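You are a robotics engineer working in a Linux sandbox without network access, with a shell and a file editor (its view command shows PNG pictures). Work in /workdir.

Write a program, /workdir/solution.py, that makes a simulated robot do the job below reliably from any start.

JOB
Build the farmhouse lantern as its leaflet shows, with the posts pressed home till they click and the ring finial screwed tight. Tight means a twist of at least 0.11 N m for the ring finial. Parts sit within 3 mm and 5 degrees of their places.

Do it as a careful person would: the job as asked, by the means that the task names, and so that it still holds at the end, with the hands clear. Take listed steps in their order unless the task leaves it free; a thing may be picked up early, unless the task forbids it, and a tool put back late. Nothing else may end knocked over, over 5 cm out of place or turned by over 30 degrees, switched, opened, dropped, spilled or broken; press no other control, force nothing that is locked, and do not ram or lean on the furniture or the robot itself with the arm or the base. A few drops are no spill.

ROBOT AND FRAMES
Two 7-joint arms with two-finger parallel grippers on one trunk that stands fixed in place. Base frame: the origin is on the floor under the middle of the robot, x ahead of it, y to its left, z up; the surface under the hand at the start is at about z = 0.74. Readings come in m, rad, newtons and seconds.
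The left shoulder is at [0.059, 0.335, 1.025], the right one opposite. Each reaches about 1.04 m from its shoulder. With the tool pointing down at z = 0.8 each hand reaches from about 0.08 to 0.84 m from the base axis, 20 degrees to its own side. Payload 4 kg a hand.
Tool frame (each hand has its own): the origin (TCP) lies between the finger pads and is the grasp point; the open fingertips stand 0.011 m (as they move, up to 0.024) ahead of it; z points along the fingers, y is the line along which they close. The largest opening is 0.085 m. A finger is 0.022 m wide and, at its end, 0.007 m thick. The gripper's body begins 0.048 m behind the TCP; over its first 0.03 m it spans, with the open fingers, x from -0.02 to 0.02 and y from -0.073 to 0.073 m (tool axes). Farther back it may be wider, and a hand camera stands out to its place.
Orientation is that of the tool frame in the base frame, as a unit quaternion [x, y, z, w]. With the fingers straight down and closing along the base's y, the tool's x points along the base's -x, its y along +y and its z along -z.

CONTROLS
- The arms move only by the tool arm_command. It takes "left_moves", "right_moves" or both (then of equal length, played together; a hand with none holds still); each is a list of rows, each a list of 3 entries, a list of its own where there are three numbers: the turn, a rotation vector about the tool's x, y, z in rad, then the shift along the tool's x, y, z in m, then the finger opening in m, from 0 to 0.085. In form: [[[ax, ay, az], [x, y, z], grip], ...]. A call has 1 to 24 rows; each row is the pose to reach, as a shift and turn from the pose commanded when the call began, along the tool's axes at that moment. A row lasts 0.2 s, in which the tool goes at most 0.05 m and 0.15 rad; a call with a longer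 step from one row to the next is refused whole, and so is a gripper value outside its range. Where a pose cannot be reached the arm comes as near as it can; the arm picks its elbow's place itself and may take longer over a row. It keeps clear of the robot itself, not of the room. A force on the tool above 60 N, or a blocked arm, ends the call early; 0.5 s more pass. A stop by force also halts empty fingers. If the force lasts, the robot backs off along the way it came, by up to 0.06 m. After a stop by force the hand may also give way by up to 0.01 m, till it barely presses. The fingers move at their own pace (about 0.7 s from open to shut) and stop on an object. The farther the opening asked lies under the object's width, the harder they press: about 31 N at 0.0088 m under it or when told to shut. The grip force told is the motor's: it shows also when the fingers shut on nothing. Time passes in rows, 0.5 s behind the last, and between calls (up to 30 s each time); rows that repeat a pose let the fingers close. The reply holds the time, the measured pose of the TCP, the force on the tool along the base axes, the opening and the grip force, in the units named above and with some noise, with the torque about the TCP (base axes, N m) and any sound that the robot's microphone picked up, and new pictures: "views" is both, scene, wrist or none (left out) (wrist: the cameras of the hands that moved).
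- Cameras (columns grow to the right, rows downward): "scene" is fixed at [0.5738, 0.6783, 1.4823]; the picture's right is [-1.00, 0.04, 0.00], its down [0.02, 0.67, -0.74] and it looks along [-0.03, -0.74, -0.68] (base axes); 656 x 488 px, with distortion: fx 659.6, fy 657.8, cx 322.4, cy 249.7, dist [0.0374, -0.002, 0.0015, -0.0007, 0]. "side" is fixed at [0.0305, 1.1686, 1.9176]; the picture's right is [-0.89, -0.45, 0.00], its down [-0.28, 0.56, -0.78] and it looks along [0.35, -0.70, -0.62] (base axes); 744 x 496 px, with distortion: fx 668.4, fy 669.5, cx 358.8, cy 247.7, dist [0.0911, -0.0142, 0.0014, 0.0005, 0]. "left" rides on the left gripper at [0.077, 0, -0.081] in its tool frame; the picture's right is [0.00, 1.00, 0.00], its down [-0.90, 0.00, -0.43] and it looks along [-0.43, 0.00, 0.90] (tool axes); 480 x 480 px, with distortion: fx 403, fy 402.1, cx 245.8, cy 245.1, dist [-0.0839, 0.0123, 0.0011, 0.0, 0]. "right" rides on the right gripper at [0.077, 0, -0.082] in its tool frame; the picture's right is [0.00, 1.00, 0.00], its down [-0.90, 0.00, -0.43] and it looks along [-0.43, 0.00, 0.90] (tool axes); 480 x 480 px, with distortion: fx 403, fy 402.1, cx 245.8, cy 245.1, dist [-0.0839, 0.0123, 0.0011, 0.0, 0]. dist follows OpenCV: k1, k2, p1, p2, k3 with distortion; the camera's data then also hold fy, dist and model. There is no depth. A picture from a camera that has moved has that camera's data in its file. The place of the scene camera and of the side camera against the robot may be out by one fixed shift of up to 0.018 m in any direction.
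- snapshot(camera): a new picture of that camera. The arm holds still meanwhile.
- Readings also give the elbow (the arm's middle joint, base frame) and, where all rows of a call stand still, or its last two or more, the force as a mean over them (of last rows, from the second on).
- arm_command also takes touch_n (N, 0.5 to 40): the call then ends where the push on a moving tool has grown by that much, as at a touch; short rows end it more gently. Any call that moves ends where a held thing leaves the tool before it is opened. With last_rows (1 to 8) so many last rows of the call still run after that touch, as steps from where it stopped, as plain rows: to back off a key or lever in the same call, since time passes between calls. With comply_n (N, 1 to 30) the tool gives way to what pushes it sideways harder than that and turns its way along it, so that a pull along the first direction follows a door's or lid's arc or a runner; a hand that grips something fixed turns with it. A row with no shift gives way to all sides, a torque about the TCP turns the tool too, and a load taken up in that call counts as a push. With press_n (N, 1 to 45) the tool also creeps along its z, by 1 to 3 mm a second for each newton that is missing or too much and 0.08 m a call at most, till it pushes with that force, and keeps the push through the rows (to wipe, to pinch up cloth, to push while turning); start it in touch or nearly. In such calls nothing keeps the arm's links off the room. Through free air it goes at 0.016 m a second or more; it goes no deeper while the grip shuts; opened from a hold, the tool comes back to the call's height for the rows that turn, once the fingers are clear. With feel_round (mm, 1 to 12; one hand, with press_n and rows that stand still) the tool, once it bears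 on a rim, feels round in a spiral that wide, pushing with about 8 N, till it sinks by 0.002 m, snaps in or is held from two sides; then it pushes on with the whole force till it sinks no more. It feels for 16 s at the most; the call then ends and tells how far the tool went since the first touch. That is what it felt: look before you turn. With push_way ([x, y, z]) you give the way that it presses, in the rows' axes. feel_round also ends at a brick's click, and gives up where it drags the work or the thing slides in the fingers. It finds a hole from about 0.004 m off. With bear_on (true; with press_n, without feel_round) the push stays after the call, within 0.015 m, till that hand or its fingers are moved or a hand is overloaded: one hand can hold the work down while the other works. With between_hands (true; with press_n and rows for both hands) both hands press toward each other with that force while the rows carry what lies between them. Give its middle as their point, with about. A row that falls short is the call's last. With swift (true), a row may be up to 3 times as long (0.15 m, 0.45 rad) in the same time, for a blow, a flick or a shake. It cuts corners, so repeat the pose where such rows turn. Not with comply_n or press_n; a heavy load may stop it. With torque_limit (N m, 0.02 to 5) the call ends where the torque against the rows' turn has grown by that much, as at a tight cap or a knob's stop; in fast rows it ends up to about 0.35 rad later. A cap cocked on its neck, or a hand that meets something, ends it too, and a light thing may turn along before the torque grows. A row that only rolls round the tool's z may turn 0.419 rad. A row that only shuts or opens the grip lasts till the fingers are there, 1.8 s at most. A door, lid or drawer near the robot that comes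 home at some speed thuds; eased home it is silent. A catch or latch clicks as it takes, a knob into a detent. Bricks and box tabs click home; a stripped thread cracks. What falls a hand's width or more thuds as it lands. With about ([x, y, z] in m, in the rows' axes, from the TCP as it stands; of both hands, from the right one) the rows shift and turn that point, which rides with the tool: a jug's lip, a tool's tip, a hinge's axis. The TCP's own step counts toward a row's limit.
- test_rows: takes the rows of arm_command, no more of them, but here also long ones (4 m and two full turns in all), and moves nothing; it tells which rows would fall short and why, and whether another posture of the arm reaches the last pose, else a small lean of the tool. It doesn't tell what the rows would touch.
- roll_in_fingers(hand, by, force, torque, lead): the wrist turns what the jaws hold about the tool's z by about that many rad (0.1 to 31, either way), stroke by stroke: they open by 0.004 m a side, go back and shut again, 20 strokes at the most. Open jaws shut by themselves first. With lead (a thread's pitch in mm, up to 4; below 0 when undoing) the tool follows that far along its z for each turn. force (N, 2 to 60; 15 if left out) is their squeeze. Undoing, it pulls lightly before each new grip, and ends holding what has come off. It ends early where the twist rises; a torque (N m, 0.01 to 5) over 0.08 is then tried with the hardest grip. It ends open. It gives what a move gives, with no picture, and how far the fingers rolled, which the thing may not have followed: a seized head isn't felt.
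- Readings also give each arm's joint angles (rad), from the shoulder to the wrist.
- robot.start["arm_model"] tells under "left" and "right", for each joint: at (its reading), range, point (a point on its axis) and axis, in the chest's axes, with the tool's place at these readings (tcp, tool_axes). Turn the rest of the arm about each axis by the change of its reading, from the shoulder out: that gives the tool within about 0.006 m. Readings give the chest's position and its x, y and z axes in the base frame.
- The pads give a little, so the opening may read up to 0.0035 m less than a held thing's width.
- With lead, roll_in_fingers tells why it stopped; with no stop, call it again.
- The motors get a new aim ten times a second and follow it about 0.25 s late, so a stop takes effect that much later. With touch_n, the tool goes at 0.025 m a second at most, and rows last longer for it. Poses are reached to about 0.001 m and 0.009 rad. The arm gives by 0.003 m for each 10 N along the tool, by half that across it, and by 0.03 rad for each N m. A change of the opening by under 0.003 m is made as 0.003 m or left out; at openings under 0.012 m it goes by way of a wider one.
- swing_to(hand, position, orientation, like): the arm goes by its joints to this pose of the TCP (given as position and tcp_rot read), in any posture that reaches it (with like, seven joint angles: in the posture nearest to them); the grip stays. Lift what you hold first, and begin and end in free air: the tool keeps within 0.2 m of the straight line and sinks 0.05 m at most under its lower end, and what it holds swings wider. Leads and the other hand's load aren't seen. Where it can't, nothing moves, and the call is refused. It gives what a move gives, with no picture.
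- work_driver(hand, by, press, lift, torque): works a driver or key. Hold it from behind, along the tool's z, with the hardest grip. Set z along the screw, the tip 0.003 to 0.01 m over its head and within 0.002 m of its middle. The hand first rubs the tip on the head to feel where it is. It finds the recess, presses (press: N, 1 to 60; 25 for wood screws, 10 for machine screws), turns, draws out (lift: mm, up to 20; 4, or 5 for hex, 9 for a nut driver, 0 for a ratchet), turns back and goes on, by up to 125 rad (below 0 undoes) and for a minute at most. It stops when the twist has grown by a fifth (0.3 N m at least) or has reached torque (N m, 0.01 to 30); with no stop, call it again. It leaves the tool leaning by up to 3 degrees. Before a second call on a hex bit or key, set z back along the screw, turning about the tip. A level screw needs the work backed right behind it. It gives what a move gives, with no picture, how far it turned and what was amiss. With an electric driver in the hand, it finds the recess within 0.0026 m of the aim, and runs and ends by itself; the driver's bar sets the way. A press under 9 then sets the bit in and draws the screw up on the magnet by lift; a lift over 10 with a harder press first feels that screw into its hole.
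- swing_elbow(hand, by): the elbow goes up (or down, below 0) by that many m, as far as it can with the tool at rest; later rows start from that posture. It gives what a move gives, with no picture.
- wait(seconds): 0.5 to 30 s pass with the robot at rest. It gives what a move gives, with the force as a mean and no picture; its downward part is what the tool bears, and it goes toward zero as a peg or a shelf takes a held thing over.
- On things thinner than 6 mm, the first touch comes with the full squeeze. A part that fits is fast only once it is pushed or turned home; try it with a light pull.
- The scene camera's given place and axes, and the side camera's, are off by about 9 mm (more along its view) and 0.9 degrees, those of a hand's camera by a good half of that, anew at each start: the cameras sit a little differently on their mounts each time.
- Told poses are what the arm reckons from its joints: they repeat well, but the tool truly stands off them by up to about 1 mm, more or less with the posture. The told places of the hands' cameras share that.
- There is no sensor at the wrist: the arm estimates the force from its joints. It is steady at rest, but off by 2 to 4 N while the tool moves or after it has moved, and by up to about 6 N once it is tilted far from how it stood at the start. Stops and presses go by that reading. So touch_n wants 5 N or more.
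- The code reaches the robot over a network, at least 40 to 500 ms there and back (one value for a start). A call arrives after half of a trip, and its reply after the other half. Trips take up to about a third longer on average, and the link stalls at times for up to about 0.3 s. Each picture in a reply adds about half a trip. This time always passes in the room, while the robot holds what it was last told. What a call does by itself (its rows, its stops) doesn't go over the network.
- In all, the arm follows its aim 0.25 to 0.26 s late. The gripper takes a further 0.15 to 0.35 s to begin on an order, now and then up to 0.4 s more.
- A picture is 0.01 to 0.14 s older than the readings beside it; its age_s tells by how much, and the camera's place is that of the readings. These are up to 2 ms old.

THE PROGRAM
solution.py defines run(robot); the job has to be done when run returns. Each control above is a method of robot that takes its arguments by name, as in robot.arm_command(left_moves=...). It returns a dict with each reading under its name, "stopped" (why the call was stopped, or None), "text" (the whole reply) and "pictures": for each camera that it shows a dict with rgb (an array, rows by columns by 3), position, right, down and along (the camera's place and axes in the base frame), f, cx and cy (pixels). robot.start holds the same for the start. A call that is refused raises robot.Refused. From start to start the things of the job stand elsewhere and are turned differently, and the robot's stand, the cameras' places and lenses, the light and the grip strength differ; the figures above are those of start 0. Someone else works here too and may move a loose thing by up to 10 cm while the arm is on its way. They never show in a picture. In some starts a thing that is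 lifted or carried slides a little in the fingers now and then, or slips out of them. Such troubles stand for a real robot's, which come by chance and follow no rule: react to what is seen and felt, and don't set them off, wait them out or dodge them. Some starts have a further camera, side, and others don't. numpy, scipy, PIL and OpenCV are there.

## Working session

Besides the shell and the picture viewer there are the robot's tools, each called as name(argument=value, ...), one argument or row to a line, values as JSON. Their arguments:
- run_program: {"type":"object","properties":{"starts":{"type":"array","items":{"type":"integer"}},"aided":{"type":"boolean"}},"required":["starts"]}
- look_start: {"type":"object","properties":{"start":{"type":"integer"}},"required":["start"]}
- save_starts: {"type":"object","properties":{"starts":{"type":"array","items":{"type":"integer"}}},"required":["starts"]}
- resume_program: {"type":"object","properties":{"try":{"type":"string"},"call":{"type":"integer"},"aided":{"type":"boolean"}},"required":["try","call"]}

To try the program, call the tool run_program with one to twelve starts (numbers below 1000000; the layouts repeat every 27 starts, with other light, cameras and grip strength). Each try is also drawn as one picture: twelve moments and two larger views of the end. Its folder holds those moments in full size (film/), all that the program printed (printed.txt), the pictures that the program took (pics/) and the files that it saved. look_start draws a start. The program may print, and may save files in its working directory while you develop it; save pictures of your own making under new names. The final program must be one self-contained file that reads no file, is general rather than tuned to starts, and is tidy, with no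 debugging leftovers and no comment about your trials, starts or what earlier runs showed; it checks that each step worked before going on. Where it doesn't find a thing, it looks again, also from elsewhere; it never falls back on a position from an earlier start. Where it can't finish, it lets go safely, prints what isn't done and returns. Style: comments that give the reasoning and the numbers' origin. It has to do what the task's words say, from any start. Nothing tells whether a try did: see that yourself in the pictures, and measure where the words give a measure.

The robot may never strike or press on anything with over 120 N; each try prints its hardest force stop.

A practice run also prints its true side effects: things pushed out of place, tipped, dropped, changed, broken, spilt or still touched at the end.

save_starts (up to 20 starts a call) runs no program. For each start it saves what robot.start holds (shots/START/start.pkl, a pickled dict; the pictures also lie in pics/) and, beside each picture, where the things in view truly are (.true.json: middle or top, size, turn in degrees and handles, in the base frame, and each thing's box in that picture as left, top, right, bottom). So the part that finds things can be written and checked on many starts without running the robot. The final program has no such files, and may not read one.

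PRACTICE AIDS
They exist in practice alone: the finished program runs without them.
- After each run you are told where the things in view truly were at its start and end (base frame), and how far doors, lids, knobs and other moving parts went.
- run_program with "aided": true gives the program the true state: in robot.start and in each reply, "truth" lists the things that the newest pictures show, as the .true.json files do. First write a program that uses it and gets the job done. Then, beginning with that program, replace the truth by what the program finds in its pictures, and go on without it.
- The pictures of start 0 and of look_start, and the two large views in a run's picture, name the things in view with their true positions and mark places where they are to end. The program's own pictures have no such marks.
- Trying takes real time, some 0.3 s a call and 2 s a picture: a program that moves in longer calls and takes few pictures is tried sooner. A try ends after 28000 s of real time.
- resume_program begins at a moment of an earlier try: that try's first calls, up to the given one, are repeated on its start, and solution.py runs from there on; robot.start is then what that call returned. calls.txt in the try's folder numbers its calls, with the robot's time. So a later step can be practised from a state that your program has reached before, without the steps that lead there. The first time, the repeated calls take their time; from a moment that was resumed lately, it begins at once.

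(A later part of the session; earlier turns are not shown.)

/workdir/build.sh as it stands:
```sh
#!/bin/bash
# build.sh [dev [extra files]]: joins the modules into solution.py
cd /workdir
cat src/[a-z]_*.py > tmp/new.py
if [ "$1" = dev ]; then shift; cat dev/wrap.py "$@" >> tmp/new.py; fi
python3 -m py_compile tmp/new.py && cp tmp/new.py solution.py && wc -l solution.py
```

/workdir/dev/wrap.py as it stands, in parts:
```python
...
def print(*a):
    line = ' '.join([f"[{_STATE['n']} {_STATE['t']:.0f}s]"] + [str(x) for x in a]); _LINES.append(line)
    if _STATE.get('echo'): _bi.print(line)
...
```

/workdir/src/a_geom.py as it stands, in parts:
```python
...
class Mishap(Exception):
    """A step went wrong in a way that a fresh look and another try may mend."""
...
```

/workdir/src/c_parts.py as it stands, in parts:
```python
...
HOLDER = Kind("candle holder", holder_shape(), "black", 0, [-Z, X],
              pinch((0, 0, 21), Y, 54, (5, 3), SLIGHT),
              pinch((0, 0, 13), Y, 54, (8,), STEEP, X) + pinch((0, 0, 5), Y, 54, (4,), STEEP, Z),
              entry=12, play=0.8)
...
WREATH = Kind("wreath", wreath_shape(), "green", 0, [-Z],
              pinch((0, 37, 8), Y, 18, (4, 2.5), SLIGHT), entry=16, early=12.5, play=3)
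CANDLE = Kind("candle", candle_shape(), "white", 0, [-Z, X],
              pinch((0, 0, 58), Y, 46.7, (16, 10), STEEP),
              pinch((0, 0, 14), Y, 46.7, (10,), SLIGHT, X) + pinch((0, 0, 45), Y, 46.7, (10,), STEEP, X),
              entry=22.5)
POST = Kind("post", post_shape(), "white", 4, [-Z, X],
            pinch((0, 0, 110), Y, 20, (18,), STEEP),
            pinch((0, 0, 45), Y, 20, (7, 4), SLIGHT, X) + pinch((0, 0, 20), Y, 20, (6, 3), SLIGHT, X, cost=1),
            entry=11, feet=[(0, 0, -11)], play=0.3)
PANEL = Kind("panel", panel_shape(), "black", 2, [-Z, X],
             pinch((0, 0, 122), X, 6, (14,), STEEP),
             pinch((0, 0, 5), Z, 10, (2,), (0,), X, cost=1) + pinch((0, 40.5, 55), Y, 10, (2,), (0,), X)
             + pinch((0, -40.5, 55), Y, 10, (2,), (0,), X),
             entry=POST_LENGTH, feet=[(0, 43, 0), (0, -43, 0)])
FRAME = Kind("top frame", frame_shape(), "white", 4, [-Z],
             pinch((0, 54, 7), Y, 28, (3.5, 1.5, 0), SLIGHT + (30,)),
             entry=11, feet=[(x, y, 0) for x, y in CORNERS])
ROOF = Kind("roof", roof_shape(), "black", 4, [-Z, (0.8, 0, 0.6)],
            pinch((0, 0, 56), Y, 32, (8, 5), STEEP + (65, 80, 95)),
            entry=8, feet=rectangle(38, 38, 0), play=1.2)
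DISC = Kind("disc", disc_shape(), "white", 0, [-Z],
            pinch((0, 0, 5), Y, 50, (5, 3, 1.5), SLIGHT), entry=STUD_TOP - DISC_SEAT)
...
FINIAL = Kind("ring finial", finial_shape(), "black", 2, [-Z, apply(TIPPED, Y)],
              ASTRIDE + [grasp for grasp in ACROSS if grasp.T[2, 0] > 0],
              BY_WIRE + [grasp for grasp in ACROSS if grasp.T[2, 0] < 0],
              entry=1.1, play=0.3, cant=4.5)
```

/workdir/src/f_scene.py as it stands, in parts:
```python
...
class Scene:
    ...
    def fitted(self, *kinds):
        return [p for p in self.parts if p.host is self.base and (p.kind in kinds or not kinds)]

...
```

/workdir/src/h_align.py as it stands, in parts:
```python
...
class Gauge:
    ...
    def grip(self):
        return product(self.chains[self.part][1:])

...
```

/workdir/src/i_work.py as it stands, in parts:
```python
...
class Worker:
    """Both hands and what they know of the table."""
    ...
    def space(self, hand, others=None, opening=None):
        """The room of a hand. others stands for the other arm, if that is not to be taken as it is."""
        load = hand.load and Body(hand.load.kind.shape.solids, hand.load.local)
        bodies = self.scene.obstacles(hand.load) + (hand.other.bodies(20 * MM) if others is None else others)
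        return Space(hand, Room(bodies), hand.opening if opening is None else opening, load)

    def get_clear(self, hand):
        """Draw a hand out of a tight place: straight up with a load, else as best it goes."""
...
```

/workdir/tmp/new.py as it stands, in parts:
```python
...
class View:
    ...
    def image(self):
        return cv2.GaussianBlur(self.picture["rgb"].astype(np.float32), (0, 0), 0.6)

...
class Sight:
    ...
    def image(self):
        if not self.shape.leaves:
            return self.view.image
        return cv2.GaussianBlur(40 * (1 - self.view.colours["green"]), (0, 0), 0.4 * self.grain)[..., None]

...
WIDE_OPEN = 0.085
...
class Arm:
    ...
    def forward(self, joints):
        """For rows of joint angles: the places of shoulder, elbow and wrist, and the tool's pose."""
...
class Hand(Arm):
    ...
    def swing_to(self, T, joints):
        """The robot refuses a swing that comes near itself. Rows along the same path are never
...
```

```bash
cd /workdir && cat > dev/force.py <<'EOF'


# ---- development only: lets chosen parts fall on their way, to exercise the recovery ----
_travel = Worker.travel
def _dropping(self, hand, tool, joints, make_room=True):
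    if 'rng' not in _STATE:
        _STATE['rng'] = rng = np.random.default_rng(int(self.first_views[0].image.sum()) % 1000003)
        kinds = [HOLDER, WREATH, CANDLE, POST, PANEL, FRAME, ROOF, DISC, FINIAL]
        _STATE['drops'] = {k: int(rng.integers(4)) if k in (POST, PANEL) else 0 for k in kinds if rng.random() < 0.4}
        print('     drops', {k.name: n for k, n in _STATE['drops'].items()})
    part, rng = hand.load, _STATE['rng']
    if part and _STATE['drops'].get(part.kind) == len(self.scene.fitted(part.kind)):
        del _STATE['drops'][part.kind]
        self.get_clear(hand)
        route = self.space(hand).route(hand.joints, joints)
        f = rng.random()
        if route:
            q = hand.joints + f * (route[0] - hand.joints)
            hand.swing_to(hand.forward(q)[1][0], q)
        where = part.middle
        hand.load = None
        hand.grip(min(part.width + 0.03, WIDE_OPEN))
        hand.grip(0.0)
        hand.load = part
        raise Mishap(f"FORCED DROP of the {part.kind.name} at {f:.2f} {np.round(where, 3)}")
    return _travel(self, hand, tool, joints, make_room)
Worker.travel = _dropping
EOF
./build.sh dev dev/force.py
```

```text
2925 solution.py
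```

run_program(
  starts=[200,201,202,203,204,205,206,207,208,209,210,211],
  aided=true,
)

```text
start 200: the program ran to its end; ended at 514 s after 118 calls; force stops 0; side effects: none; picture: runs/028_start200/film.png
truly, at the start (base frame, m): candle holder middle [0.477, -0.206, 0.762], turned 1.0 degrees; boxwood candle ring middle [0.665, -0.217, 0.757], turned 21.0 degrees; pillar candle middle [0.753, -0.088, 0.788], turned -28.0 degrees; cross panel middle [0.525, 0.305, 0.813], turned -90.0 degrees; cross panel middle [0.59, 0.305, 0.813], turned -90.0 degrees; cross panel middle [0.655, 0.305, 0.813], turned -90.0 degrees; cross panel middle [0.72, 0.305, 0.813], turned -90.0 degrees; top frame middle [0.764, -0.383, 0.759], turned -147.0 degrees; lantern roof middle [0.481, -0.328, 0.79], turned 71.0 degrees; roof disc middle [0.505, 0.103, 0.762], turned -90.0 degrees; corner post middle [0.525, 0.175, 0.83], turned -90.0 degrees; corner post middle [0.59, 0.175, 0.83], turned -90.0 degrees; corner post middle [0.655, 0.175, 0.83], turned -90.0 degrees; corner post middle [0.72, 0.175, 0.83], turned -90.0 degrees; ring finial middle [0.463, -0.131, 0.752], turned 89.0 degrees; lantern base middle [0.61, -0.015, 0.761], turned -90.0 degrees
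truly, at the end (base frame, m): candle holder middle [0.546, -0.14, 0.762], turned 8.0 degrees; boxwood candle ring middle [0.665, -0.217, 0.757], turned 21.0 degrees; pillar candle middle [0.753, -0.088, 0.788], turned -28.0 degrees; cross panel middle [0.525, 0.305, 0.813], turned -90.0 degrees; cross panel middle [0.59, 0.305, 0.813], turned -90.0 degrees; cross panel middle [0.655, 0.305, 0.813], turned -90.0 degrees; cross panel middle [0.72, 0.305, 0.813], turned -90.0 degrees; top frame middle [0.764, -0.383, 0.759], turned -147.0 degrees; lantern roof middle [0.481, -0.328, 0.79], turned 71.0 degrees; roof disc middle [0.505, 0.103, 0.762], turned -90.0 degrees; corner post middle [0.525, 0.175, 0.83], turned -90.0 degrees; corner post middle [0.59, 0.175, 0.83], turned -90.0 degrees; corner post middle [0.655, 0.175, 0.83], turned -90.0 degrees; corner post middle [0.72, 0.175, 0.83], turned -90.0 degrees; ring finial middle [0.463, -0.131, 0.752], turned 89.0 degrees
mishaps 8 | [116 501s] Not done: candle holder, and the steps after it.

start 201: the program ran to its end; ended at 1281 s after 491 calls; force stops 1, the hardest at 60 N; side effects: none; picture: runs/028_start201/film.png
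truly, at the start (base frame, m): candle holder middle [0.51, -0.081, 0.761], turned -102.0 degrees; boxwood candle ring middle [0.673, -0.154, 0.757], turned -173.0 degrees; pillar candle middle [0.77, -0.129, 0.788], turned -85.0 degrees; cross panel middle [0.575, 0.305, 0.813], turned -90.0 degrees; cross panel middle [0.64, 0.305, 0.813], turned -90.0 degrees; cross panel middle [0.705, 0.305, 0.813], turned -90.0 degrees; cross panel middle [0.77, 0.305, 0.813], turned -90.0 degrees; top frame middle [0.734, -0.42, 0.759], turned 82.0 degrees; lantern roof middle [0.54, -0.313, 0.79], turned 54.0 degrees; roof disc middle [0.555, 0.103, 0.762], turned -90.0 degrees; corner post middle [0.575, 0.175, 0.83], turned -90.0 degrees; corner post middle [0.64, 0.175, 0.83], turned -90.0 degrees; corner post middle [0.705, 0.175, 0.83], turned -90.0 degrees; corner post middle [0.77, 0.175, 0.83], turned -90.0 degrees; ring finial middle [0.646, 0.107, 0.756], turned -114.0 degrees; lantern base middle [0.66, -0.015, 0.761], turned -90.0 degrees
truly, at the end (base frame, m): candle holder middle [0.66, -0.014, 0.774], turned -74.0 degrees; boxwood candle ring middle [0.661, -0.016, 0.781], turned -122.0 degrees; pillar candle middle [0.66, -0.014, 0.804], turned -84.0 degrees; cross panel middle [0.367, 0.412, 0.785], turned 105.0 degrees; cross panel middle [0.64, 0.305, 0.813], turned -90.0 degrees; cross panel middle [0.705, 0.305, 0.813], turned -90.0 degrees; cross panel middle [0.77, 0.305, 0.813], turned -90.0 degrees; top frame middle [0.734, -0.42, 0.759], turned 82.0 degrees; lantern roof middle [0.54, -0.313, 0.79], turned 54.0 degrees; roof disc middle [0.555, 0.103, 0.762], turned -90.0 degrees; corner post middle [0.608, 0.037, 0.838], turned -90.0 degrees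; corner post middle [0.608, -0.067, 0.838], turned -90.0 degrees; corner post middle [0.712, 0.037, 0.838], turned -90.0 degrees; corner post middle [0.712, -0.067, 0.838], turned -89.0 degrees; ring finial middle [0.787, 0.063, 0.756], turned 23.0 degrees
mishaps 15 | [487 1273s]      arm_command left stopped in row 18 (left hand): the force on the to  F [0.6, -1.0,

start 202: the program ran to its end; ended at 562 s after 121 calls; force stops 0; side effects: none; picture: runs/028_start202/film.png
truly, at the start (base frame, m): candle holder middle [0.525, -0.286, 0.762], turned -64.0 degrees; boxwood candle ring middle [0.724, -0.247, 0.757], turned -10.0 degrees; pillar candle middle [0.784, -0.118, 0.788], turned -21.0 degrees; cross panel middle [0.575, 0.255, 0.813], turned -90.0 degrees; cross panel middle [0.64, 0.255, 0.813], turned -90.0 degrees; cross panel middle [0.705, 0.255, 0.813], turned -90.0 degrees; cross panel middle [0.77, 0.255, 0.813], turned -90.0 degrees; top frame middle [0.749, -0.494, 0.758], turned 39.0 degrees; lantern roof middle [0.549, -0.497, 0.789], turned -129.0 degrees; roof disc middle [0.555, 0.053, 0.762], turned -90.0 degrees; corner post middle [0.575, 0.125, 0.83], turned -90.0 degrees; corner post middle [0.64, 0.125, 0.83], turned -90.0 degrees; corner post middle [0.705, 0.125, 0.83], turned -90.0 degrees; corner post middle [0.77, 0.125, 0.83], turned -90.0 degrees; ring finial middle [0.528, -0.189, 0.756], turned -146.0 degrees; lantern base middle [0.66, -0.065, 0.761], turned -90.0 degrees
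truly, at the end (base frame, m): candle holder middle [0.601, -0.208, 0.762], turned -48.0 degrees; boxwood candle ring middle [0.724, -0.247, 0.757], turned -10.0 degrees; pillar candle middle [0.784, -0.118, 0.788], turned -21.0 degrees; cross panel middle [0.575, 0.255, 0.813], turned -90.0 degrees; cross panel middle [0.64, 0.255, 0.813], turned -90.0 degrees; cross panel middle [0.705, 0.255, 0.813], turned -90.0 degrees; cross panel middle [0.77, 0.255, 0.813], turned -90.0 degrees; top frame middle [0.749, -0.494, 0.758], turned 39.0 degrees; lantern roof middle [0.549, -0.497, 0.789], turned -129.0 degrees; roof disc middle [0.555, 0.053, 0.762], turned -90.0 degrees; corner post middle [0.575, 0.125, 0.83], turned -90.0 degrees; corner post middle [0.64, 0.125, 0.83], turned -90.0 degrees; corner post middle [0.705, 0.125, 0.83], turned -90.0 degrees; corner post middle [0.77, 0.125, 0.83], turned -90.0 degrees; ring finial middle [0.528, -0.189, 0.756], turned -146.0 degrees
mishaps 8 | [119 549s] Not done: candle holder, and the steps after it.

start 203: the program ran to its end; ended at 1936 s after 729 calls; force stops 0; side effects: none; picture: runs/028_start203/film.png
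truly, at the start (base frame, m): candle holder middle [0.57, -0.255, 0.762], turned -90.0 degrees; boxwood candle ring middle [0.68, -0.255, 0.757], turned -90.0 degrees; pillar candle middle [0.785, -0.224, 0.788], turned 83.0 degrees; cross panel middle [0.575, 0.255, 0.813], turned -90.0 degrees; cross panel middle [0.64, 0.255, 0.813], turned -90.0 degrees; cross panel middle [0.705, 0.255, 0.813], turned -90.0 degrees; cross panel middle [0.77, 0.255, 0.813], turned -90.0 degrees; top frame middle [0.841, -0.432, 0.757], turned 157.0 degrees; lantern roof middle [0.638, -0.418, 0.79], turned -88.0 degrees; roof disc middle [0.555, 0.053, 0.762], turned -90.0 degrees; corner post middle [0.575, 0.125, 0.83], turned -90.0 degrees; corner post middle [0.64, 0.125, 0.83], turned -90.0 degrees; corner post middle [0.705, 0.125, 0.83], turned -90.0 degrees; corner post middle [0.77, 0.125, 0.83], turned -90.0 degrees; ring finial middle [0.582, -0.183, 0.756], turned -94.0 degrees; lantern base middle [0.66, -0.065, 0.761], turned -90.0 degrees
truly, at the end (base frame, m): candle holder middle [0.658, -0.065, 0.774], turned -73.0 degrees; boxwood candle ring middle [0.659, -0.067, 0.781], turned -55.0 degrees; pillar candle middle [0.658, -0.065, 0.804], turned 99.0 degrees; cross panel middle [0.71, -0.066, 0.837], turned -90.0 degrees; cross panel middle [0.658, -0.117, 0.837], turned 0.0 degrees; cross panel middle [0.606, -0.065, 0.837], turned 90.0 degrees; cross panel middle [0.658, -0.014, 0.837], turned 0.0 degrees; top frame middle [0.658, -0.066, 0.909], turned 180.0 degrees; lantern roof middle [0.658, -0.066, 0.949], turned -90.0 degrees; roof disc middle [0.659, -0.067, 0.978], turned -134.0 degrees; corner post middle [0.606, -0.014, 0.838], turned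 -90.0 degrees; corner post middle [0.71, -0.013, 0.838], turned -90.0 degrees; corner post middle [0.607, -0.118, 0.838], turned -90.0 degrees; corner post middle [0.711, -0.117, 0.838], turned -90.0 degrees; ring finial middle [0.658, -0.066, 1.01], turned 117.0 degrees
mishaps 5 | [726 1919s] The lantern is built.

start 204: the program ran to its end; ended at 1335 s after 642 calls; force stops 0; side effects: none; picture: runs/028_start204/film.png
truly, at the start (base frame, m): candle holder middle [0.555, -0.274, 0.762], turned 149.0 degrees; boxwood candle ring middle [0.675, -0.215, 0.757], turned -131.0 degrees; pillar candle middle [0.789, -0.276, 0.788], turned -139.0 degrees; cross panel middle [0.575, 0.255, 0.813], turned -90.0 degrees; cross panel middle [0.64, 0.255, 0.813], turned -90.0 degrees; cross panel middle [0.705, 0.255, 0.813], turned -90.0 degrees; cross panel middle [0.77, 0.255, 0.813], turned -90.0 degrees; top frame middle [0.818, -0.412, 0.759], turned -159.0 degrees; lantern roof middle [0.582, -0.465, 0.79], turned 42.0 degrees; roof disc middle [0.555, 0.053, 0.762], turned -90.0 degrees; corner post middle [0.575, 0.125, 0.83], turned -90.0 degrees; corner post middle [0.64, 0.125, 0.83], turned -90.0 degrees; corner post middle [0.705, 0.125, 0.83], turned -90.0 degrees; corner post middle [0.77, 0.125, 0.83], turned -90.0 degrees; ring finial middle [0.546, -0.129, 0.756], turned -111.0 degrees; lantern base middle [0.66, -0.065, 0.761], turned -90.0 degrees
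truly, at the end (base frame, m): candle holder middle [0.66, -0.065, 0.774], turned 170.0 degrees; boxwood candle ring middle [0.661, -0.066, 0.781], turned -117.0 degrees; pillar candle middle [0.661, -0.065, 0.804], turned -108.0 degrees; cross panel middle [0.712, -0.065, 0.837], turned -91.0 degrees; cross panel middle [0.66, -0.013, 0.837], turned 0.0 degrees; cross panel middle [0.659, -0.117, 0.837], turned 0.0 degrees; cross panel middle [0.608, -0.065, 0.837], turned -90.0 degrees; top frame middle [0.66, -0.065, 0.909], turned -91.0 degrees; lantern roof middle [0.66, -0.065, 0.949], turned 88.0 degrees; roof disc middle [0.66, -0.064, 0.978], turned -135.0 degrees; corner post middle [0.608, -0.013, 0.838], turned -90.0 degrees; corner post middle [0.712, -0.013, 0.838], turned -91.0 degrees; corner post middle [0.608, -0.117, 0.838], turned -90.0 degrees; corner post middle [0.712, -0.117, 0.838], turned -90.0 degrees; ring finial middle [0.66, -0.065, 1.01], turned -78.0 degrees
mishaps 3 | [639 1321s] The lantern is built.

start 205: the program ran to its end; ended at 1001 s after 392 calls; force stops 0; side effects: none; picture: runs/028_start205/film.png
truly, at the start (base frame, m): candle holder middle [0.508, -0.075, 0.76], turned -124.0 degrees; boxwood candle ring middle [0.68, -0.1, 0.757], turned 170.0 degrees; pillar candle middle [0.799, -0.02, 0.788], turned 132.0 degrees; cross panel middle [0.575, 0.355, 0.813], turned -90.0 degrees; cross panel middle [0.64, 0.355, 0.813], turned -90.0 degrees; cross panel middle [0.705, 0.355, 0.813], turned -90.0 degrees; cross panel middle [0.77, 0.355, 0.813], turned -90.0 degrees; top frame middle [0.814, -0.319, 0.759], turned -59.0 degrees; lantern roof middle [0.534, -0.291, 0.79], turned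 -180.0 degrees; roof disc middle [0.555, 0.153, 0.762], turned -90.0 degrees; corner post middle [0.575, 0.225, 0.83], turned -90.0 degrees; corner post middle [0.64, 0.225, 0.83], turned -90.0 degrees; corner post middle [0.705, 0.225, 0.83], turned -90.0 degrees; corner post middle [0.77, 0.225, 0.83], turned -90.0 degrees; ring finial middle [0.538, 0.225, 0.776], turned 87.0 degrees; lantern base middle [0.66, 0.035, 0.761], turned -90.0 degrees
truly, at the end (base frame, m): candle holder middle [0.661, 0.035, 0.774], turned 128.0 degrees; boxwood candle ring middle [0.659, 0.035, 0.781], turned -159.0 degrees; pillar candle middle [0.661, 0.035, 0.804], turned 120.0 degrees; cross panel middle [0.575, 0.355, 0.813], turned -90.0 degrees; cross panel middle [0.64, 0.355, 0.813], turned -90.0 degrees; cross panel middle [0.705, 0.355, 0.813], turned -90.0 degrees; cross panel middle [0.77, 0.355, 0.813], turned -90.0 degrees; top frame middle [0.815, -0.319, 0.759], turned -59.0 degrees; lantern roof middle [0.534, -0.291, 0.79], turned 180.0 degrees; roof disc middle [0.555, 0.153, 0.762], turned -90.0 degrees; corner post middle [0.713, 0.087, 0.838], turned -90.0 degrees; corner post middle [0.712, -0.017, 0.838], turned -90.0 degrees; corner post middle [0.608, -0.014, 0.838], turned -100.0 degrees; corner post middle [0.609, 0.087, 0.838], turned -90.0 degrees; ring finial middle [0.538, 0.225, 0.776], turned 87.0 degrees
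mishaps 10 | [389 994s] Not done: pressing post 4 home, and the steps after it.

start 206: the program ran to its end; ended at 1723 s after 723 calls; force stops 0; side effects: none; picture: runs/028_start206/film.png
truly, at the start (base frame, m): candle holder middle [0.543, -0.334, 0.762], turned 88.0 degrees; boxwood candle ring middle [0.694, -0.258, 0.757], turned 36.0 degrees; pillar candle middle [0.735, -0.035, 0.788], turned -20.0 degrees; cross panel middle [0.525, 0.205, 0.813], turned -90.0 degrees; cross panel middle [0.59, 0.205, 0.813], turned -90.0 degrees; cross panel middle [0.655, 0.205, 0.813], turned -90.0 degrees; cross panel middle [0.72, 0.205, 0.813], turned -90.0 degrees; top frame middle [0.779, -0.432, 0.758], turned 119.0 degrees; lantern roof middle [0.522, -0.483, 0.79], turned 28.0 degrees; roof disc middle [0.505, 0.003, 0.762], turned -90.0 degrees; corner post middle [0.525, 0.075, 0.83], turned -90.0 degrees; corner post middle [0.59, 0.075, 0.83], turned -90.0 degrees; corner post middle [0.655, 0.075, 0.83], turned -90.0 degrees; corner post middle [0.72, 0.075, 0.83], turned -90.0 degrees; ring finial middle [0.645, -0.396, 0.756], turned -23.0 degrees; lantern base middle [0.61, -0.115, 0.761], turned -90.0 degrees
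truly, at the end (base frame, m): candle holder middle [0.611, -0.115, 0.774], turned 103.0 degrees; boxwood candle ring middle [0.611, -0.115, 0.781], turned 50.0 degrees; pillar candle middle [0.611, -0.115, 0.804], turned -6.0 degrees; cross panel middle [0.663, -0.115, 0.837], turned -91.0 degrees; cross panel middle [0.558, -0.115, 0.837], turned -90.0 degrees; cross panel middle [0.611, -0.064, 0.837], turned 0.0 degrees; cross panel middle [0.61, -0.167, 0.837], turned -1.0 degrees; top frame middle [0.611, -0.115, 0.909], turned 89.0 degrees; lantern roof middle [0.611, -0.115, 0.949], turned 88.0 degrees; roof disc middle [0.611, -0.116, 0.978], turned -25.0 degrees; corner post middle [0.559, -0.063, 0.838], turned -91.0 degrees; corner post middle [0.558, -0.167, 0.838], turned -91.0 degrees; corner post middle [0.663, -0.063, 0.838], turned -90.0 degrees; corner post middle [0.662, -0.167, 0.838], turned -91.0 degrees; ring finial middle [0.611, -0.115, 1.01], turned 104.0 degrees
mishaps 5 | [720 1708s] The lantern is built.

start 207: the program ran to its end; ended at 1521 s after 636 calls; force stops 0; side effects: none; picture: runs/028_start207/film.png
truly, at the start (base frame, m): candle holder middle [0.547, -0.273, 0.762], turned -10.0 degrees; boxwood candle ring middle [0.654, -0.203, 0.757], turned -92.0 degrees; pillar candle middle [0.74, -0.255, 0.788], turned -90.0 degrees; cross panel middle [0.525, 0.255, 0.813], turned -90.0 degrees; cross panel middle [0.59, 0.255, 0.813], turned -90.0 degrees; cross panel middle [0.655, 0.255, 0.813], turned -90.0 degrees; cross panel middle [0.72, 0.255, 0.813], turned -90.0 degrees; top frame middle [0.761, -0.423, 0.76], turned -40.0 degrees; lantern roof middle [0.577, -0.468, 0.79],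 turned -163.0 degrees; roof disc middle [0.505, 0.053, 0.762], turned -90.0 degrees; corner post middle [0.525, 0.125, 0.83], turned -90.0 degrees; corner post middle [0.59, 0.125, 0.83], turned -90.0 degrees; corner post middle [0.655, 0.125, 0.83], turned -90.0 degrees; corner post middle [0.72, 0.125, 0.83], turned -90.0 degrees; ring finial middle [0.467, 0.127, 0.756], turned 4.0 degrees; lantern base middle [0.61, -0.065, 0.761], turned -90.0 degrees
truly, at the end (base frame, m): candle holder middle [0.61, -0.065, 0.774], turned 20.0 degrees; boxwood candle ring middle [0.61, -0.066, 0.781], turned -92.0 degrees; pillar candle middle [0.609, -0.065, 0.804], turned -76.0 degrees; cross panel middle [0.61, -0.013, 0.837], turned 0.0 degrees; cross panel middle [0.558, -0.066, 0.837], turned -90.0 degrees; cross panel middle [0.609, -0.118, 0.837], turned 0.0 degrees; cross panel middle [0.662, -0.066, 0.837], turned -90.0 degrees; top frame middle [0.61, -0.065, 0.909], turned 0.0 degrees; lantern roof middle [0.61, -0.065, 0.949], turned 180.0 degrees; roof disc middle [0.61, -0.065, 0.978], turned -119.0 degrees; corner post middle [0.558, -0.013, 0.838], turned -90.0 degrees; corner post middle [0.662, -0.013, 0.838], turned -90.0 degrees; corner post middle [0.558, -0.117, 0.838], turned -90.0 degrees; corner post middle [0.662, -0.117, 0.838], turned -90.0 degrees; ring finial middle [0.467, 0.127, 0.756], turned 3.0 degrees
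mishaps 11 | [633 1508s] Not done: ring finial, and the steps after it.

start 208: the program ran to its end; ended at 468 s after 121 calls; force stops 0; side effects: none; picture: runs/028_start208/film.png
truly, at the start (base frame, m): candle holder middle [0.537, -0.203, 0.762], turned -72.0 degrees; boxwood candle ring middle [0.63, -0.155, 0.757], turned -90.0 degrees; pillar candle middle [0.729, 0.015, 0.788], turned 147.0 degrees; cross panel middle [0.525, 0.355, 0.813], turned -90.0 degrees; cross panel middle [0.59, 0.355, 0.813], turned -90.0 degrees; cross panel middle [0.655, 0.355, 0.813], turned -90.0 degrees; cross panel middle [0.72, 0.355, 0.813], turned -90.0 degrees; top frame middle [0.781, -0.281, 0.757], turned -85.0 degrees; lantern roof middle [0.502, -0.372, 0.79], turned -111.0 degrees; roof disc middle [0.505, 0.153, 0.762], turned -90.0 degrees; corner post middle [0.525, 0.225, 0.83], turned -90.0 degrees; corner post middle [0.59, 0.225, 0.83], turned -90.0 degrees; corner post middle [0.655, 0.225, 0.83], turned -90.0 degrees; corner post middle [0.72, 0.225, 0.83], turned -90.0 degrees; ring finial middle [0.497, -0.031, 0.756], turned -76.0 degrees; lantern base middle [0.61, 0.035, 0.761], turned -90.0 degrees
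truly, at the end (base frame, m): candle holder middle [0.537, -0.203, 0.762], turned -71.0 degrees; boxwood candle ring middle [0.63, -0.155, 0.757], turned -90.0 degrees; pillar candle middle [0.729, 0.015, 0.788], turned 147.0 degrees; cross panel middle [0.525, 0.355, 0.813], turned -90.0 degrees; cross panel middle [0.59, 0.355, 0.813], turned -90.0 degrees; cross panel middle [0.655, 0.355, 0.813], turned -90.0 degrees; cross panel middle [0.72, 0.355, 0.813], turned -90.0 degrees; top frame middle [0.781, -0.281, 0.757], turned -85.0 degrees; lantern roof middle [0.502, -0.372, 0.79], turned -111.0 degrees; roof disc middle [0.505, 0.153, 0.762], turned -90.0 degrees; corner post middle [0.525, 0.225, 0.83], turned -90.0 degrees; corner post middle [0.59, 0.225, 0.83], turned -90.0 degrees; corner post middle [0.655, 0.225, 0.83], turned -90.0 degrees; corner post middle [0.72, 0.225, 0.83], turned -90.0 degrees; ring finial middle [0.497, -0.031, 0.756], turned -76.0 degrees
mishaps 8 | [119 455s] Not done: candle holder, and the steps after it.

start 209: the program ran to its end; ended at 540 s after 119 calls; force stops 0; side effects: none; picture: runs/028_start209/film.png
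truly, at the start (base frame, m): candle holder middle [0.52, -0.255, 0.762], turned -90.0 degrees; boxwood candle ring middle [0.628, -0.21, 0.757], turned 176.0 degrees; pillar candle middle [0.725, -0.211, 0.788], turned -119.0 degrees; cross panel middle [0.525, 0.255, 0.813], turned -90.0 degrees; cross panel middle [0.59, 0.255, 0.813], turned -90.0 degrees; cross panel middle [0.655, 0.255, 0.813], turned -90.0 degrees; cross panel middle [0.72, 0.255, 0.813], turned -90.0 degrees; top frame middle [0.743, -0.49, 0.757], turned -137.0 degrees; lantern roof middle [0.487, -0.38, 0.79], turned -173.0 degrees; roof disc middle [0.505, 0.053, 0.762], turned -90.0 degrees; corner post middle [0.525, 0.125, 0.83], turned -90.0 degrees; corner post middle [0.59, 0.125, 0.83], turned -90.0 degrees; corner post middle [0.655, 0.125, 0.83], turned -90.0 degrees; corner post middle [0.72, 0.125, 0.83], turned -90.0 degrees; ring finial middle [0.496, -0.163, 0.758], turned -25.0 degrees; lantern base middle [0.61, -0.065, 0.761], turned -90.0 degrees
truly, at the end (base frame, m): candle holder middle [0.569, -0.18, 0.77], turned -80.0 degrees; boxwood candle ring middle [0.628, -0.21, 0.757], turned 176.0 degrees; pillar candle middle [0.725, -0.211, 0.788], turned -119.0 degrees; cross panel middle [0.525, 0.255, 0.813], turned -90.0 degrees; cross panel middle [0.59, 0.255, 0.813], turned -90.0 degrees; cross panel middle [0.655, 0.255, 0.813], turned -90.0 degrees; cross panel middle [0.72, 0.255, 0.813], turned -90.0 degrees; top frame middle [0.743, -0.49, 0.757], turned -137.0 degrees; lantern roof middle [0.487, -0.38, 0.79], turned -173.0 degrees; roof disc middle [0.505, 0.053, 0.762], turned -90.0 degrees; corner post middle [0.525, 0.125, 0.83], turned -90.0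 degrees; corner post middle [0.59, 0.125, 0.83], turned -90.0 degrees; corner post middle [0.655, 0.125, 0.83], turned -90.0 degrees; corner post middle [0.72, 0.125, 0.83], turned -90.0 degrees; ring finial middle [0.496, -0.163, 0.758], turned -25.0 degrees
mishaps 8 | [117 527s] Not done: candle holder, and the steps after it.

start 210: the program ran to its end; ended at 1529 s after 319 calls; force stops 0; side effects: none; picture: runs/028_start210/film.png
truly, at the start (base frame, m): candle holder middle [0.52, -0.205, 0.762], turned -90.0 degrees; boxwood candle ring middle [0.652, -0.201, 0.757], turned -96.0 degrees; pillar candle middle [0.758, -0.207, 0.788], turned 4.0 degrees; cross panel middle [0.525, 0.305, 0.813], turned -90.0 degrees; cross panel middle [0.59, 0.305, 0.813], turned -90.0 degrees; cross panel middle [0.655, 0.305, 0.813], turned -90.0 degrees; cross panel middle [0.72, 0.305, 0.813], turned -90.0 degrees; top frame middle [0.743, -0.419, 0.759], turned -161.0 degrees; lantern roof middle [0.497, -0.375, 0.79], turned -155.0 degrees; roof disc middle [0.505, 0.103, 0.762], turned -90.0 degrees; corner post middle [0.525, 0.175, 0.83], turned -90.0 degrees; corner post middle [0.59, 0.175, 0.83], turned -90.0 degrees; corner post middle [0.655, 0.175, 0.83], turned -90.0 degrees; corner post middle [0.72, 0.175, 0.83], turned -90.0 degrees; ring finial middle [0.5, -0.133, 0.776], turned -90.0 degrees; lantern base middle [0.61, -0.015, 0.761], turned -90.0 degrees
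truly, at the end (base frame, m): candle holder middle [0.61, -0.014, 0.774], turned -59.0 degrees; boxwood candle ring middle [0.608, -0.013, 0.781], turned -30.0 degrees; pillar candle middle [0.599, -0.001, 0.809], turned 29.0 degrees; cross panel middle [0.525, 0.305, 0.813], turned -90.0 degrees; cross panel middle [0.59, 0.305, 0.813], turned -90.0 degrees; cross panel middle [0.655, 0.305, 0.813], turned -90.0 degrees; cross panel middle [0.72, 0.305, 0.813], turned -90.0 degrees; top frame middle [0.743, -0.419, 0.759], turned -161.0 degrees; lantern roof middle [0.497, -0.375, 0.79], turned -155.0 degrees; roof disc middle [0.505, 0.103, 0.762], turned -90.0 degrees; corner post middle [0.525, 0.175, 0.83], turned -90.0 degrees; corner post middle [0.59, 0.175, 0.83], turned -90.0 degrees; corner post middle [0.655, 0.175, 0.83], turned -90.0 degrees; corner post middle [0.72, 0.175, 0.83], turned -90.0 degrees
mishaps 10 | [317 1488s] Not done: candle, and the steps after it.

start 211: the program ran to its end; ended at 1523 s after 718 calls; force stops 0; side effects: none; picture: runs/028_start211/film.png
truly, at the start (base frame, m): candle holder middle [0.503, -0.292, 0.759], turned -109.0 degrees; boxwood candle ring middle [0.68, -0.255, 0.757], turned -90.0 degrees; pillar candle middle [0.78, -0.167, 0.788], turned 89.0 degrees; cross panel middle [0.575, 0.255, 0.813], turned -90.0 degrees; cross panel middle [0.64, 0.255, 0.813], turned -90.0 degrees; cross panel middle [0.705, 0.255, 0.813], turned -90.0 degrees; cross panel middle [0.77, 0.255, 0.813], turned -90.0 degrees; top frame middle [0.783, -0.387, 0.763], turned -89.0 degrees; lantern roof middle [0.576, -0.503, 0.788], turned 3.0 degrees; roof disc middle [0.555, 0.053,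 0.762], turned -90.0 degrees; corner post middle [0.575, 0.125, 0.83], turned -90.0 degrees; corner post middle [0.64, 0.125, 0.83], turned -90.0 degrees; corner post middle [0.705, 0.125, 0.83], turned -90.0 degrees; corner post middle [0.77, 0.125, 0.83], turned -90.0 degrees; ring finial middle [0.592, -0.173, 0.756], turned 151.0 degrees; lantern base middle [0.66, -0.065, 0.761], turned -90.0 degrees
truly, at the end (base frame, m): candle holder middle [0.661, -0.066, 0.774], turned -154.0 degrees; boxwood candle ring middle [0.66, -0.065, 0.781], turned -75.0 degrees; pillar candle middle [0.661, -0.066, 0.804], turned -145.0 degrees; cross panel middle [0.712, -0.065, 0.837], turned -90.0 degrees; cross panel middle [0.66, -0.013, 0.837], turned 0.0 degrees; cross panel middle [0.659, -0.117, 0.837], turned 0.0 degrees; cross panel middle [0.608, -0.066, 0.837], turned -90.0 degrees; top frame middle [0.66, -0.066, 0.909], turned 0.0 degrees; lantern roof middle [0.659, -0.066, 0.949], turned 89.0 degrees; roof disc middle [0.66, -0.066, 0.978], turned -110.0 degrees; corner post middle [0.608, -0.013, 0.838], turned -91.0 degrees; corner post middle [0.608, -0.117, 0.838], turned -90.0 degrees; corner post middle [0.712, -0.014, 0.838], turned -90.0 degrees; corner post middle [0.712, -0.118, 0.838], turned -90.0 degrees; ring finial middle [0.659, -0.066, 1.01], turned 109.0 degrees
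mishaps 4 | [715 1508s] The lantern is built.
```

```bash
cd /workdir; for s in 200 201 202 203 204 205 206 207 208 209 210 211; do echo "== $s"; grep "drops" runs/028_start$s/log.txt | cut -c1-150;  grep -v "     \|done:" runs/028_start$s/log.txt | cut -c1-150; done
```

```text
== 200
[0 0s]      drops {'candle holder': 0, 'candle': 0, 'panel': 0}
[29 109s] candle holder: FORCED DROP of the candle holder at 0.74 [ 0.55 -0.14  0.84]
[44 166s] candle holder: the candle holder can't be put on a bare spot
[56 221s] candle holder: the candle holder can't be put on a bare spot
[68 274s] candle holder: the candle holder can't be put on a bare spot
[80 329s] candle holder: the candle holder can't be put on a bare spot
[92 386s] candle holder: the candle holder can't be put on a bare spot
[104 445s] candle holder: the candle holder can't be put on a bare spot
[116 501s] candle holder: the candle holder can't be put on a bare spot
== 201
[0 0s]      drops {'wreath': 0, 'panel': 1}
[60 174s] wreath: FORCED DROP of the wreath at 0.48 [ 0.67 -0.09  0.81]
[80 225s] wreath: the fingers didn't shut on the wreath
[151 384s] making room round the base: stopped (left hand): the force on the tool passed its limit at 60 N (the readings are from after the stop); the
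[171 448s] making room round the base: stopped in row 5 (left hand): the held thing left the tool; the commanded pose is now the measured one
[198 549s] making room round the base: the ring finial has slipped out
[199 550s] post 1: stopped in row 3 (left hand): the held thing left the tool; the commanded pose is now the measured one
[378 915s] panel 1: the panel can't be put on a bare spot
[390 947s] panel 1: the panel can't be put on a bare spot
[403 1012s] panel 1: the panel can't be put on a bare spot
[421 1056s] panel 1: the panel can't be put on a bare spot
[433 1090s] panel 1: the panel can't be put on a bare spot
[446 1155s] panel 1: the panel can't be put on a bare spot
[464 1199s] panel 1: the panel can't be put on a bare spot
[476 1235s] panel 1: the panel can't be put on a bare spot
[482 1245s] putting down: the panel can't be put on a bare spot
== 202
[0 0s]      drops {'candle': 0, 'post': 2, 'panel': 3, 'roof': 0, 'ring finial': 0}
[32 120s] candle holder: stopped (right hand): the held thing left the tool; the commanded pose is now the measured one
[47 183s] candle holder: the candle holder can't be put on a bare spot
[59 242s] candle holder: the candle holder can't be put on a bare spot
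[71 302s] candle holder: the candle holder can't be put on a bare spot
[83 364s] candle holder: the candle holder can't be put on a bare spot
[95 426s] candle holder: the candle holder can't be put on a bare spot
[107 489s] candle holder: the candle holder can't be put on a bare spot
[119 549s] candle holder: the candle holder can't be put on a bare spot
== 203
[0 0s]      drops {'wreath': 0, 'panel': 1}
[70 198s] wreath: the fingers met something on the way to the wreath
[95 272s] wreath: FORCED DROP of the wreath at 0.65 [ 0.66 -0.15  0.81]
[349 833s] panel 2: FORCED DROP of the panel at 0.78 [0.71 0.13 0.99]
[406 1088s] panel 3: the panel is no longer where it was
[726 1919s] The lantern is built.
== 204
[0 0s]      drops {'panel': 3, 'ring finial': 0}
[337 638s] panel 4: FORCED DROP of the panel at 0.03 [0.77 0.25 0.87]
[478 946s] ring finial: FORCED DROP of the ring finial at 0.32 [ 0.61 -0.11  0.99]
[639 1321s] The lantern is built.
== 205
[0 0s]      drops {'candle': 0, 'post': 1, 'disc': 0}
[91 253s] candle: FORCED DROP of the candle at 0.35 [ 0.78 -0.01  0.85]
[176 433s] post 2: FORCED DROP of the post at 0.63 [0.72 0.15 1.  ]
[310 736s] pressing post 4 home: the post doesn't click
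[323 775s] pressing post 4 home: the fingers met something on their way down
[334 809s] pressing post 4 home: the fingers met something on their way down
[345 843s] pressing post 4 home: the fingers met something on their way down
[356 878s] pressing post 4 home: the fingers met something on their way down
[367 926s] pressing post 4 home: the fingers met something on their way down
[378 960s] pressing post 4 home: the fingers met something on their way down
[389 994s] pressing post 4 home: the fingers met something on their way down
== 206
[0 0s]      drops {'roof': 0, 'disc': 0, 'ring finial': 0}
[261 551s] panel 1: stopped in row 6 (right hand): the held thing left the tool; the commanded pose is now the measured one
[435 976s] roof: FORCED DROP of the roof at 0.84 [ 0.59 -0.35  0.94]
[491 1143s] disc: FORCED DROP of the disc at 0.07 [ 0.51 -0.    0.95]
[545 1300s] ring finial: FORCED DROP of the ring finial at 0.31 [ 0.7  -0.47  0.84]
[720 1708s] The lantern is built.
== 207
[0 0s]      drops {'top frame': 0, 'roof': 0}
[84 180s] candle: the candle is no longer where it was
[382 732s] top frame: FORCED DROP of the top frame at 0.19 [ 0.75 -0.38  0.84]
[432 842s] roof: FORCED DROP of the roof at 0.88 [ 0.62 -0.3   0.95]
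[509 1036s] ring finial: the fingers met something on the way to the ring finial
[527 1104s] ring finial: the fingers met something on the way to the ring finial
[545 1173s] ring finial: the fingers met something on the way to the ring finial
[562 1238s] ring finial: the fingers met something on the way to the ring finial
[580 1308s] ring finial: the fingers met something on the way to the ring finial
[597 1373s] ring finial: the fingers met something on the way to the ring finial
[615 1440s] ring finial: the fingers met something on the way to the ring finial
[633 1508s] ring finial: the fingers met something on the way to the ring finial
== 208
[0 0s]      drops {'candle holder': 0, 'panel': 0, 'top frame': 0}
[32 108s] candle holder: FORCED DROP of the candle holder at 0.71 [ 0.54 -0.2   0.79]
[47 161s] candle holder: the candle holder can't be put on a bare spot
[59 209s] candle holder: the candle holder can't be put on a bare spot
[71 258s] candle holder: the candle holder can't be put on a bare spot
[83 306s] candle holder: the candle holder can't be put on a bare spot
[95 355s] candle holder: the candle holder can't be put on a bare spot
[107 405s] candle holder: the candle holder can't be put on a bare spot
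[119 455s] candle holder: the candle holder can't be put on a bare spot
== 209
[0 0s]      drops {'candle holder': 0, 'post': 3, 'panel': 1, 'top frame': 0, 'roof': 0, 'ring finial': 0}
[30 115s] candle holder: FORCED DROP of the candle holder at 0.42 [ 0.57 -0.18  0.8 ]
[45 176s] candle holder: the candle holder can't be put on a bare spot
[57 232s] candle holder: the candle holder can't be put on a bare spot
[69 290s] candle holder: the candle holder can't be put on a bare spot
[81 349s] candle holder: the candle holder can't be put on a bare spot
[93 409s] candle holder: the candle holder can't be put on a bare spot
[105 467s] candle holder: the candle holder can't be put on a bare spot
[117 527s] candle holder: the candle holder can't be put on a bare spot
== 210
[0 0s]      drops {'wreath': 0, 'candle': 0, 'post': 3, 'ring finial': 0}
[49 138s] wreath: the wreath is no longer where it was
[72 203s] wreath: FORCED DROP of the wreath at 0.42 [ 0.67 -0.09  0.85]
[127 313s] candle: FORCED DROP of the candle at 0.93 [ 0.62 -0.02  0.85]
[161 478s] candle: no candle is to be seen
[187 648s] candle: no candle is to be seen
[213 811s] candle: no candle is to be seen
[239 982s] candle: no candle is to be seen
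[265 1154s] candle: no candle is to be seen
[291 1317s] candle: no candle is to be seen
[317 1488s] candle: no candle is to be seen
== 211
[0 0s]      drops {'candle': 0, 'disc': 0, 'ring finial': 0}
[95 216s] candle: FORCED DROP of the candle at 0.55 [ 0.75 -0.14  0.87]
[160 347s] making room round the base: FORCED DROP of the ring finial at 0.20 [ 0.6  -0.2   0.81]
[521 1088s] disc: FORCED DROP of the disc at 0.03 [0.56 0.05 0.95]
[715 1508s] The lantern is built.
```

```bash
cd /workdir && cat dev/lg; dev/lg 028_start200 28 57 260; dev/lg 028_start202 28 48 260;  dev/lg 028_start209 29 46 260
```

```text
#!/bin/bash
awk -F'[][ ]' -v a=$2 -v b=$3 '$2>=a && $2<=b' /workdir/runs/$1/log.txt | sed 's/     //;s/: the force on the too* *//' | cut -c1-${4:-175}
[29 109s] candle holder: FORCED DROP of the candle holder at 0.74 [ 0.55 -0.14  0.84]
[38 139s] follow_lantern True vs truth [-1.  1. -0.] tilt 0.0/0 0.0s
[38 139s] gauge_free candle holder True agree 0.62 lantern 0.99 base [ 0.   -0.12  0.07 -0.14] error [  1.49  -1.24  -0.    -0.31   0.27 -11.57] vs truth [ 62.3 126.    0.2] tilt 1.9/0
[44 166s] candle holder: the candle holder can't be put on a bare spot
[50 194s] follow_lantern True vs truth [-1.   0.8 -0.1] tilt 0.0/0 0.1s
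[50 194s] gauge_free candle holder True agree 0.62 lantern 0.99 base [ 0.01 -0.25  0.02 -0.33] error [  1.23  -1.27   0.    -0.38   0.2  -11.46] vs truth [ 62.1 125.7   0.1] tilt 1.8/0
[56 221s] candle holder: the candle holder can't be put on a bare spot
[29 112s] refine_askew candle holder edges 0.78 colour [0.81 1.  ] moved [ 0.01 -0.05 -0.36 -0.16  0.04  0.05] vs truth [-0.3  0.1 -0.3] tilt 0.0/0
[31 118s] take width 53.9 in hand [ 0.    0.2   0.   -0.44  0.    0.4 ]
[32 120s] swing_to right stopped (right hand): the held thing left the tool  F [-0.6, 1.3, -0.1]
[32 120s] candle holder: stopped (right hand): the held thing left the tool; the commanded pose is now the measured one
[41 153s] follow_lantern True vs truth [ 0.   0.1 -0.5] tilt 0.0/0 0.1s
[41 153s] gauge_free candle holder True agree 0.69 lantern 0.99 base [ 0.01 -0.09 -0.17  0.05] error [  1.59  -2.07   0.    -0.07   0.29 -11.32] vs truth [ 58.4 142.8   0.2] tilt 2.6/0
[47 183s] candle holder: the candle holder can't be put on a bare spot
[30 115s] candle holder: FORCED DROP of the candle holder at 0.42 [ 0.57 -0.18  0.8 ]
[39 146s] follow_lantern True vs truth [ 0.2 -0.6  0. ] tilt 0.0/0 0.1s
[39 146s] gauge_free candle holder True agree 0.69 lantern 0.99 base [-0.01  0.69 -0.37  0.66] error [  0.02  -3.15  -0.     0.39   0.   -11.42] vs truth [ 41.6 114.1  -6.7] tilt 3.2/21
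[45 176s] candle holder: the candle holder can't be put on a bare spot
```

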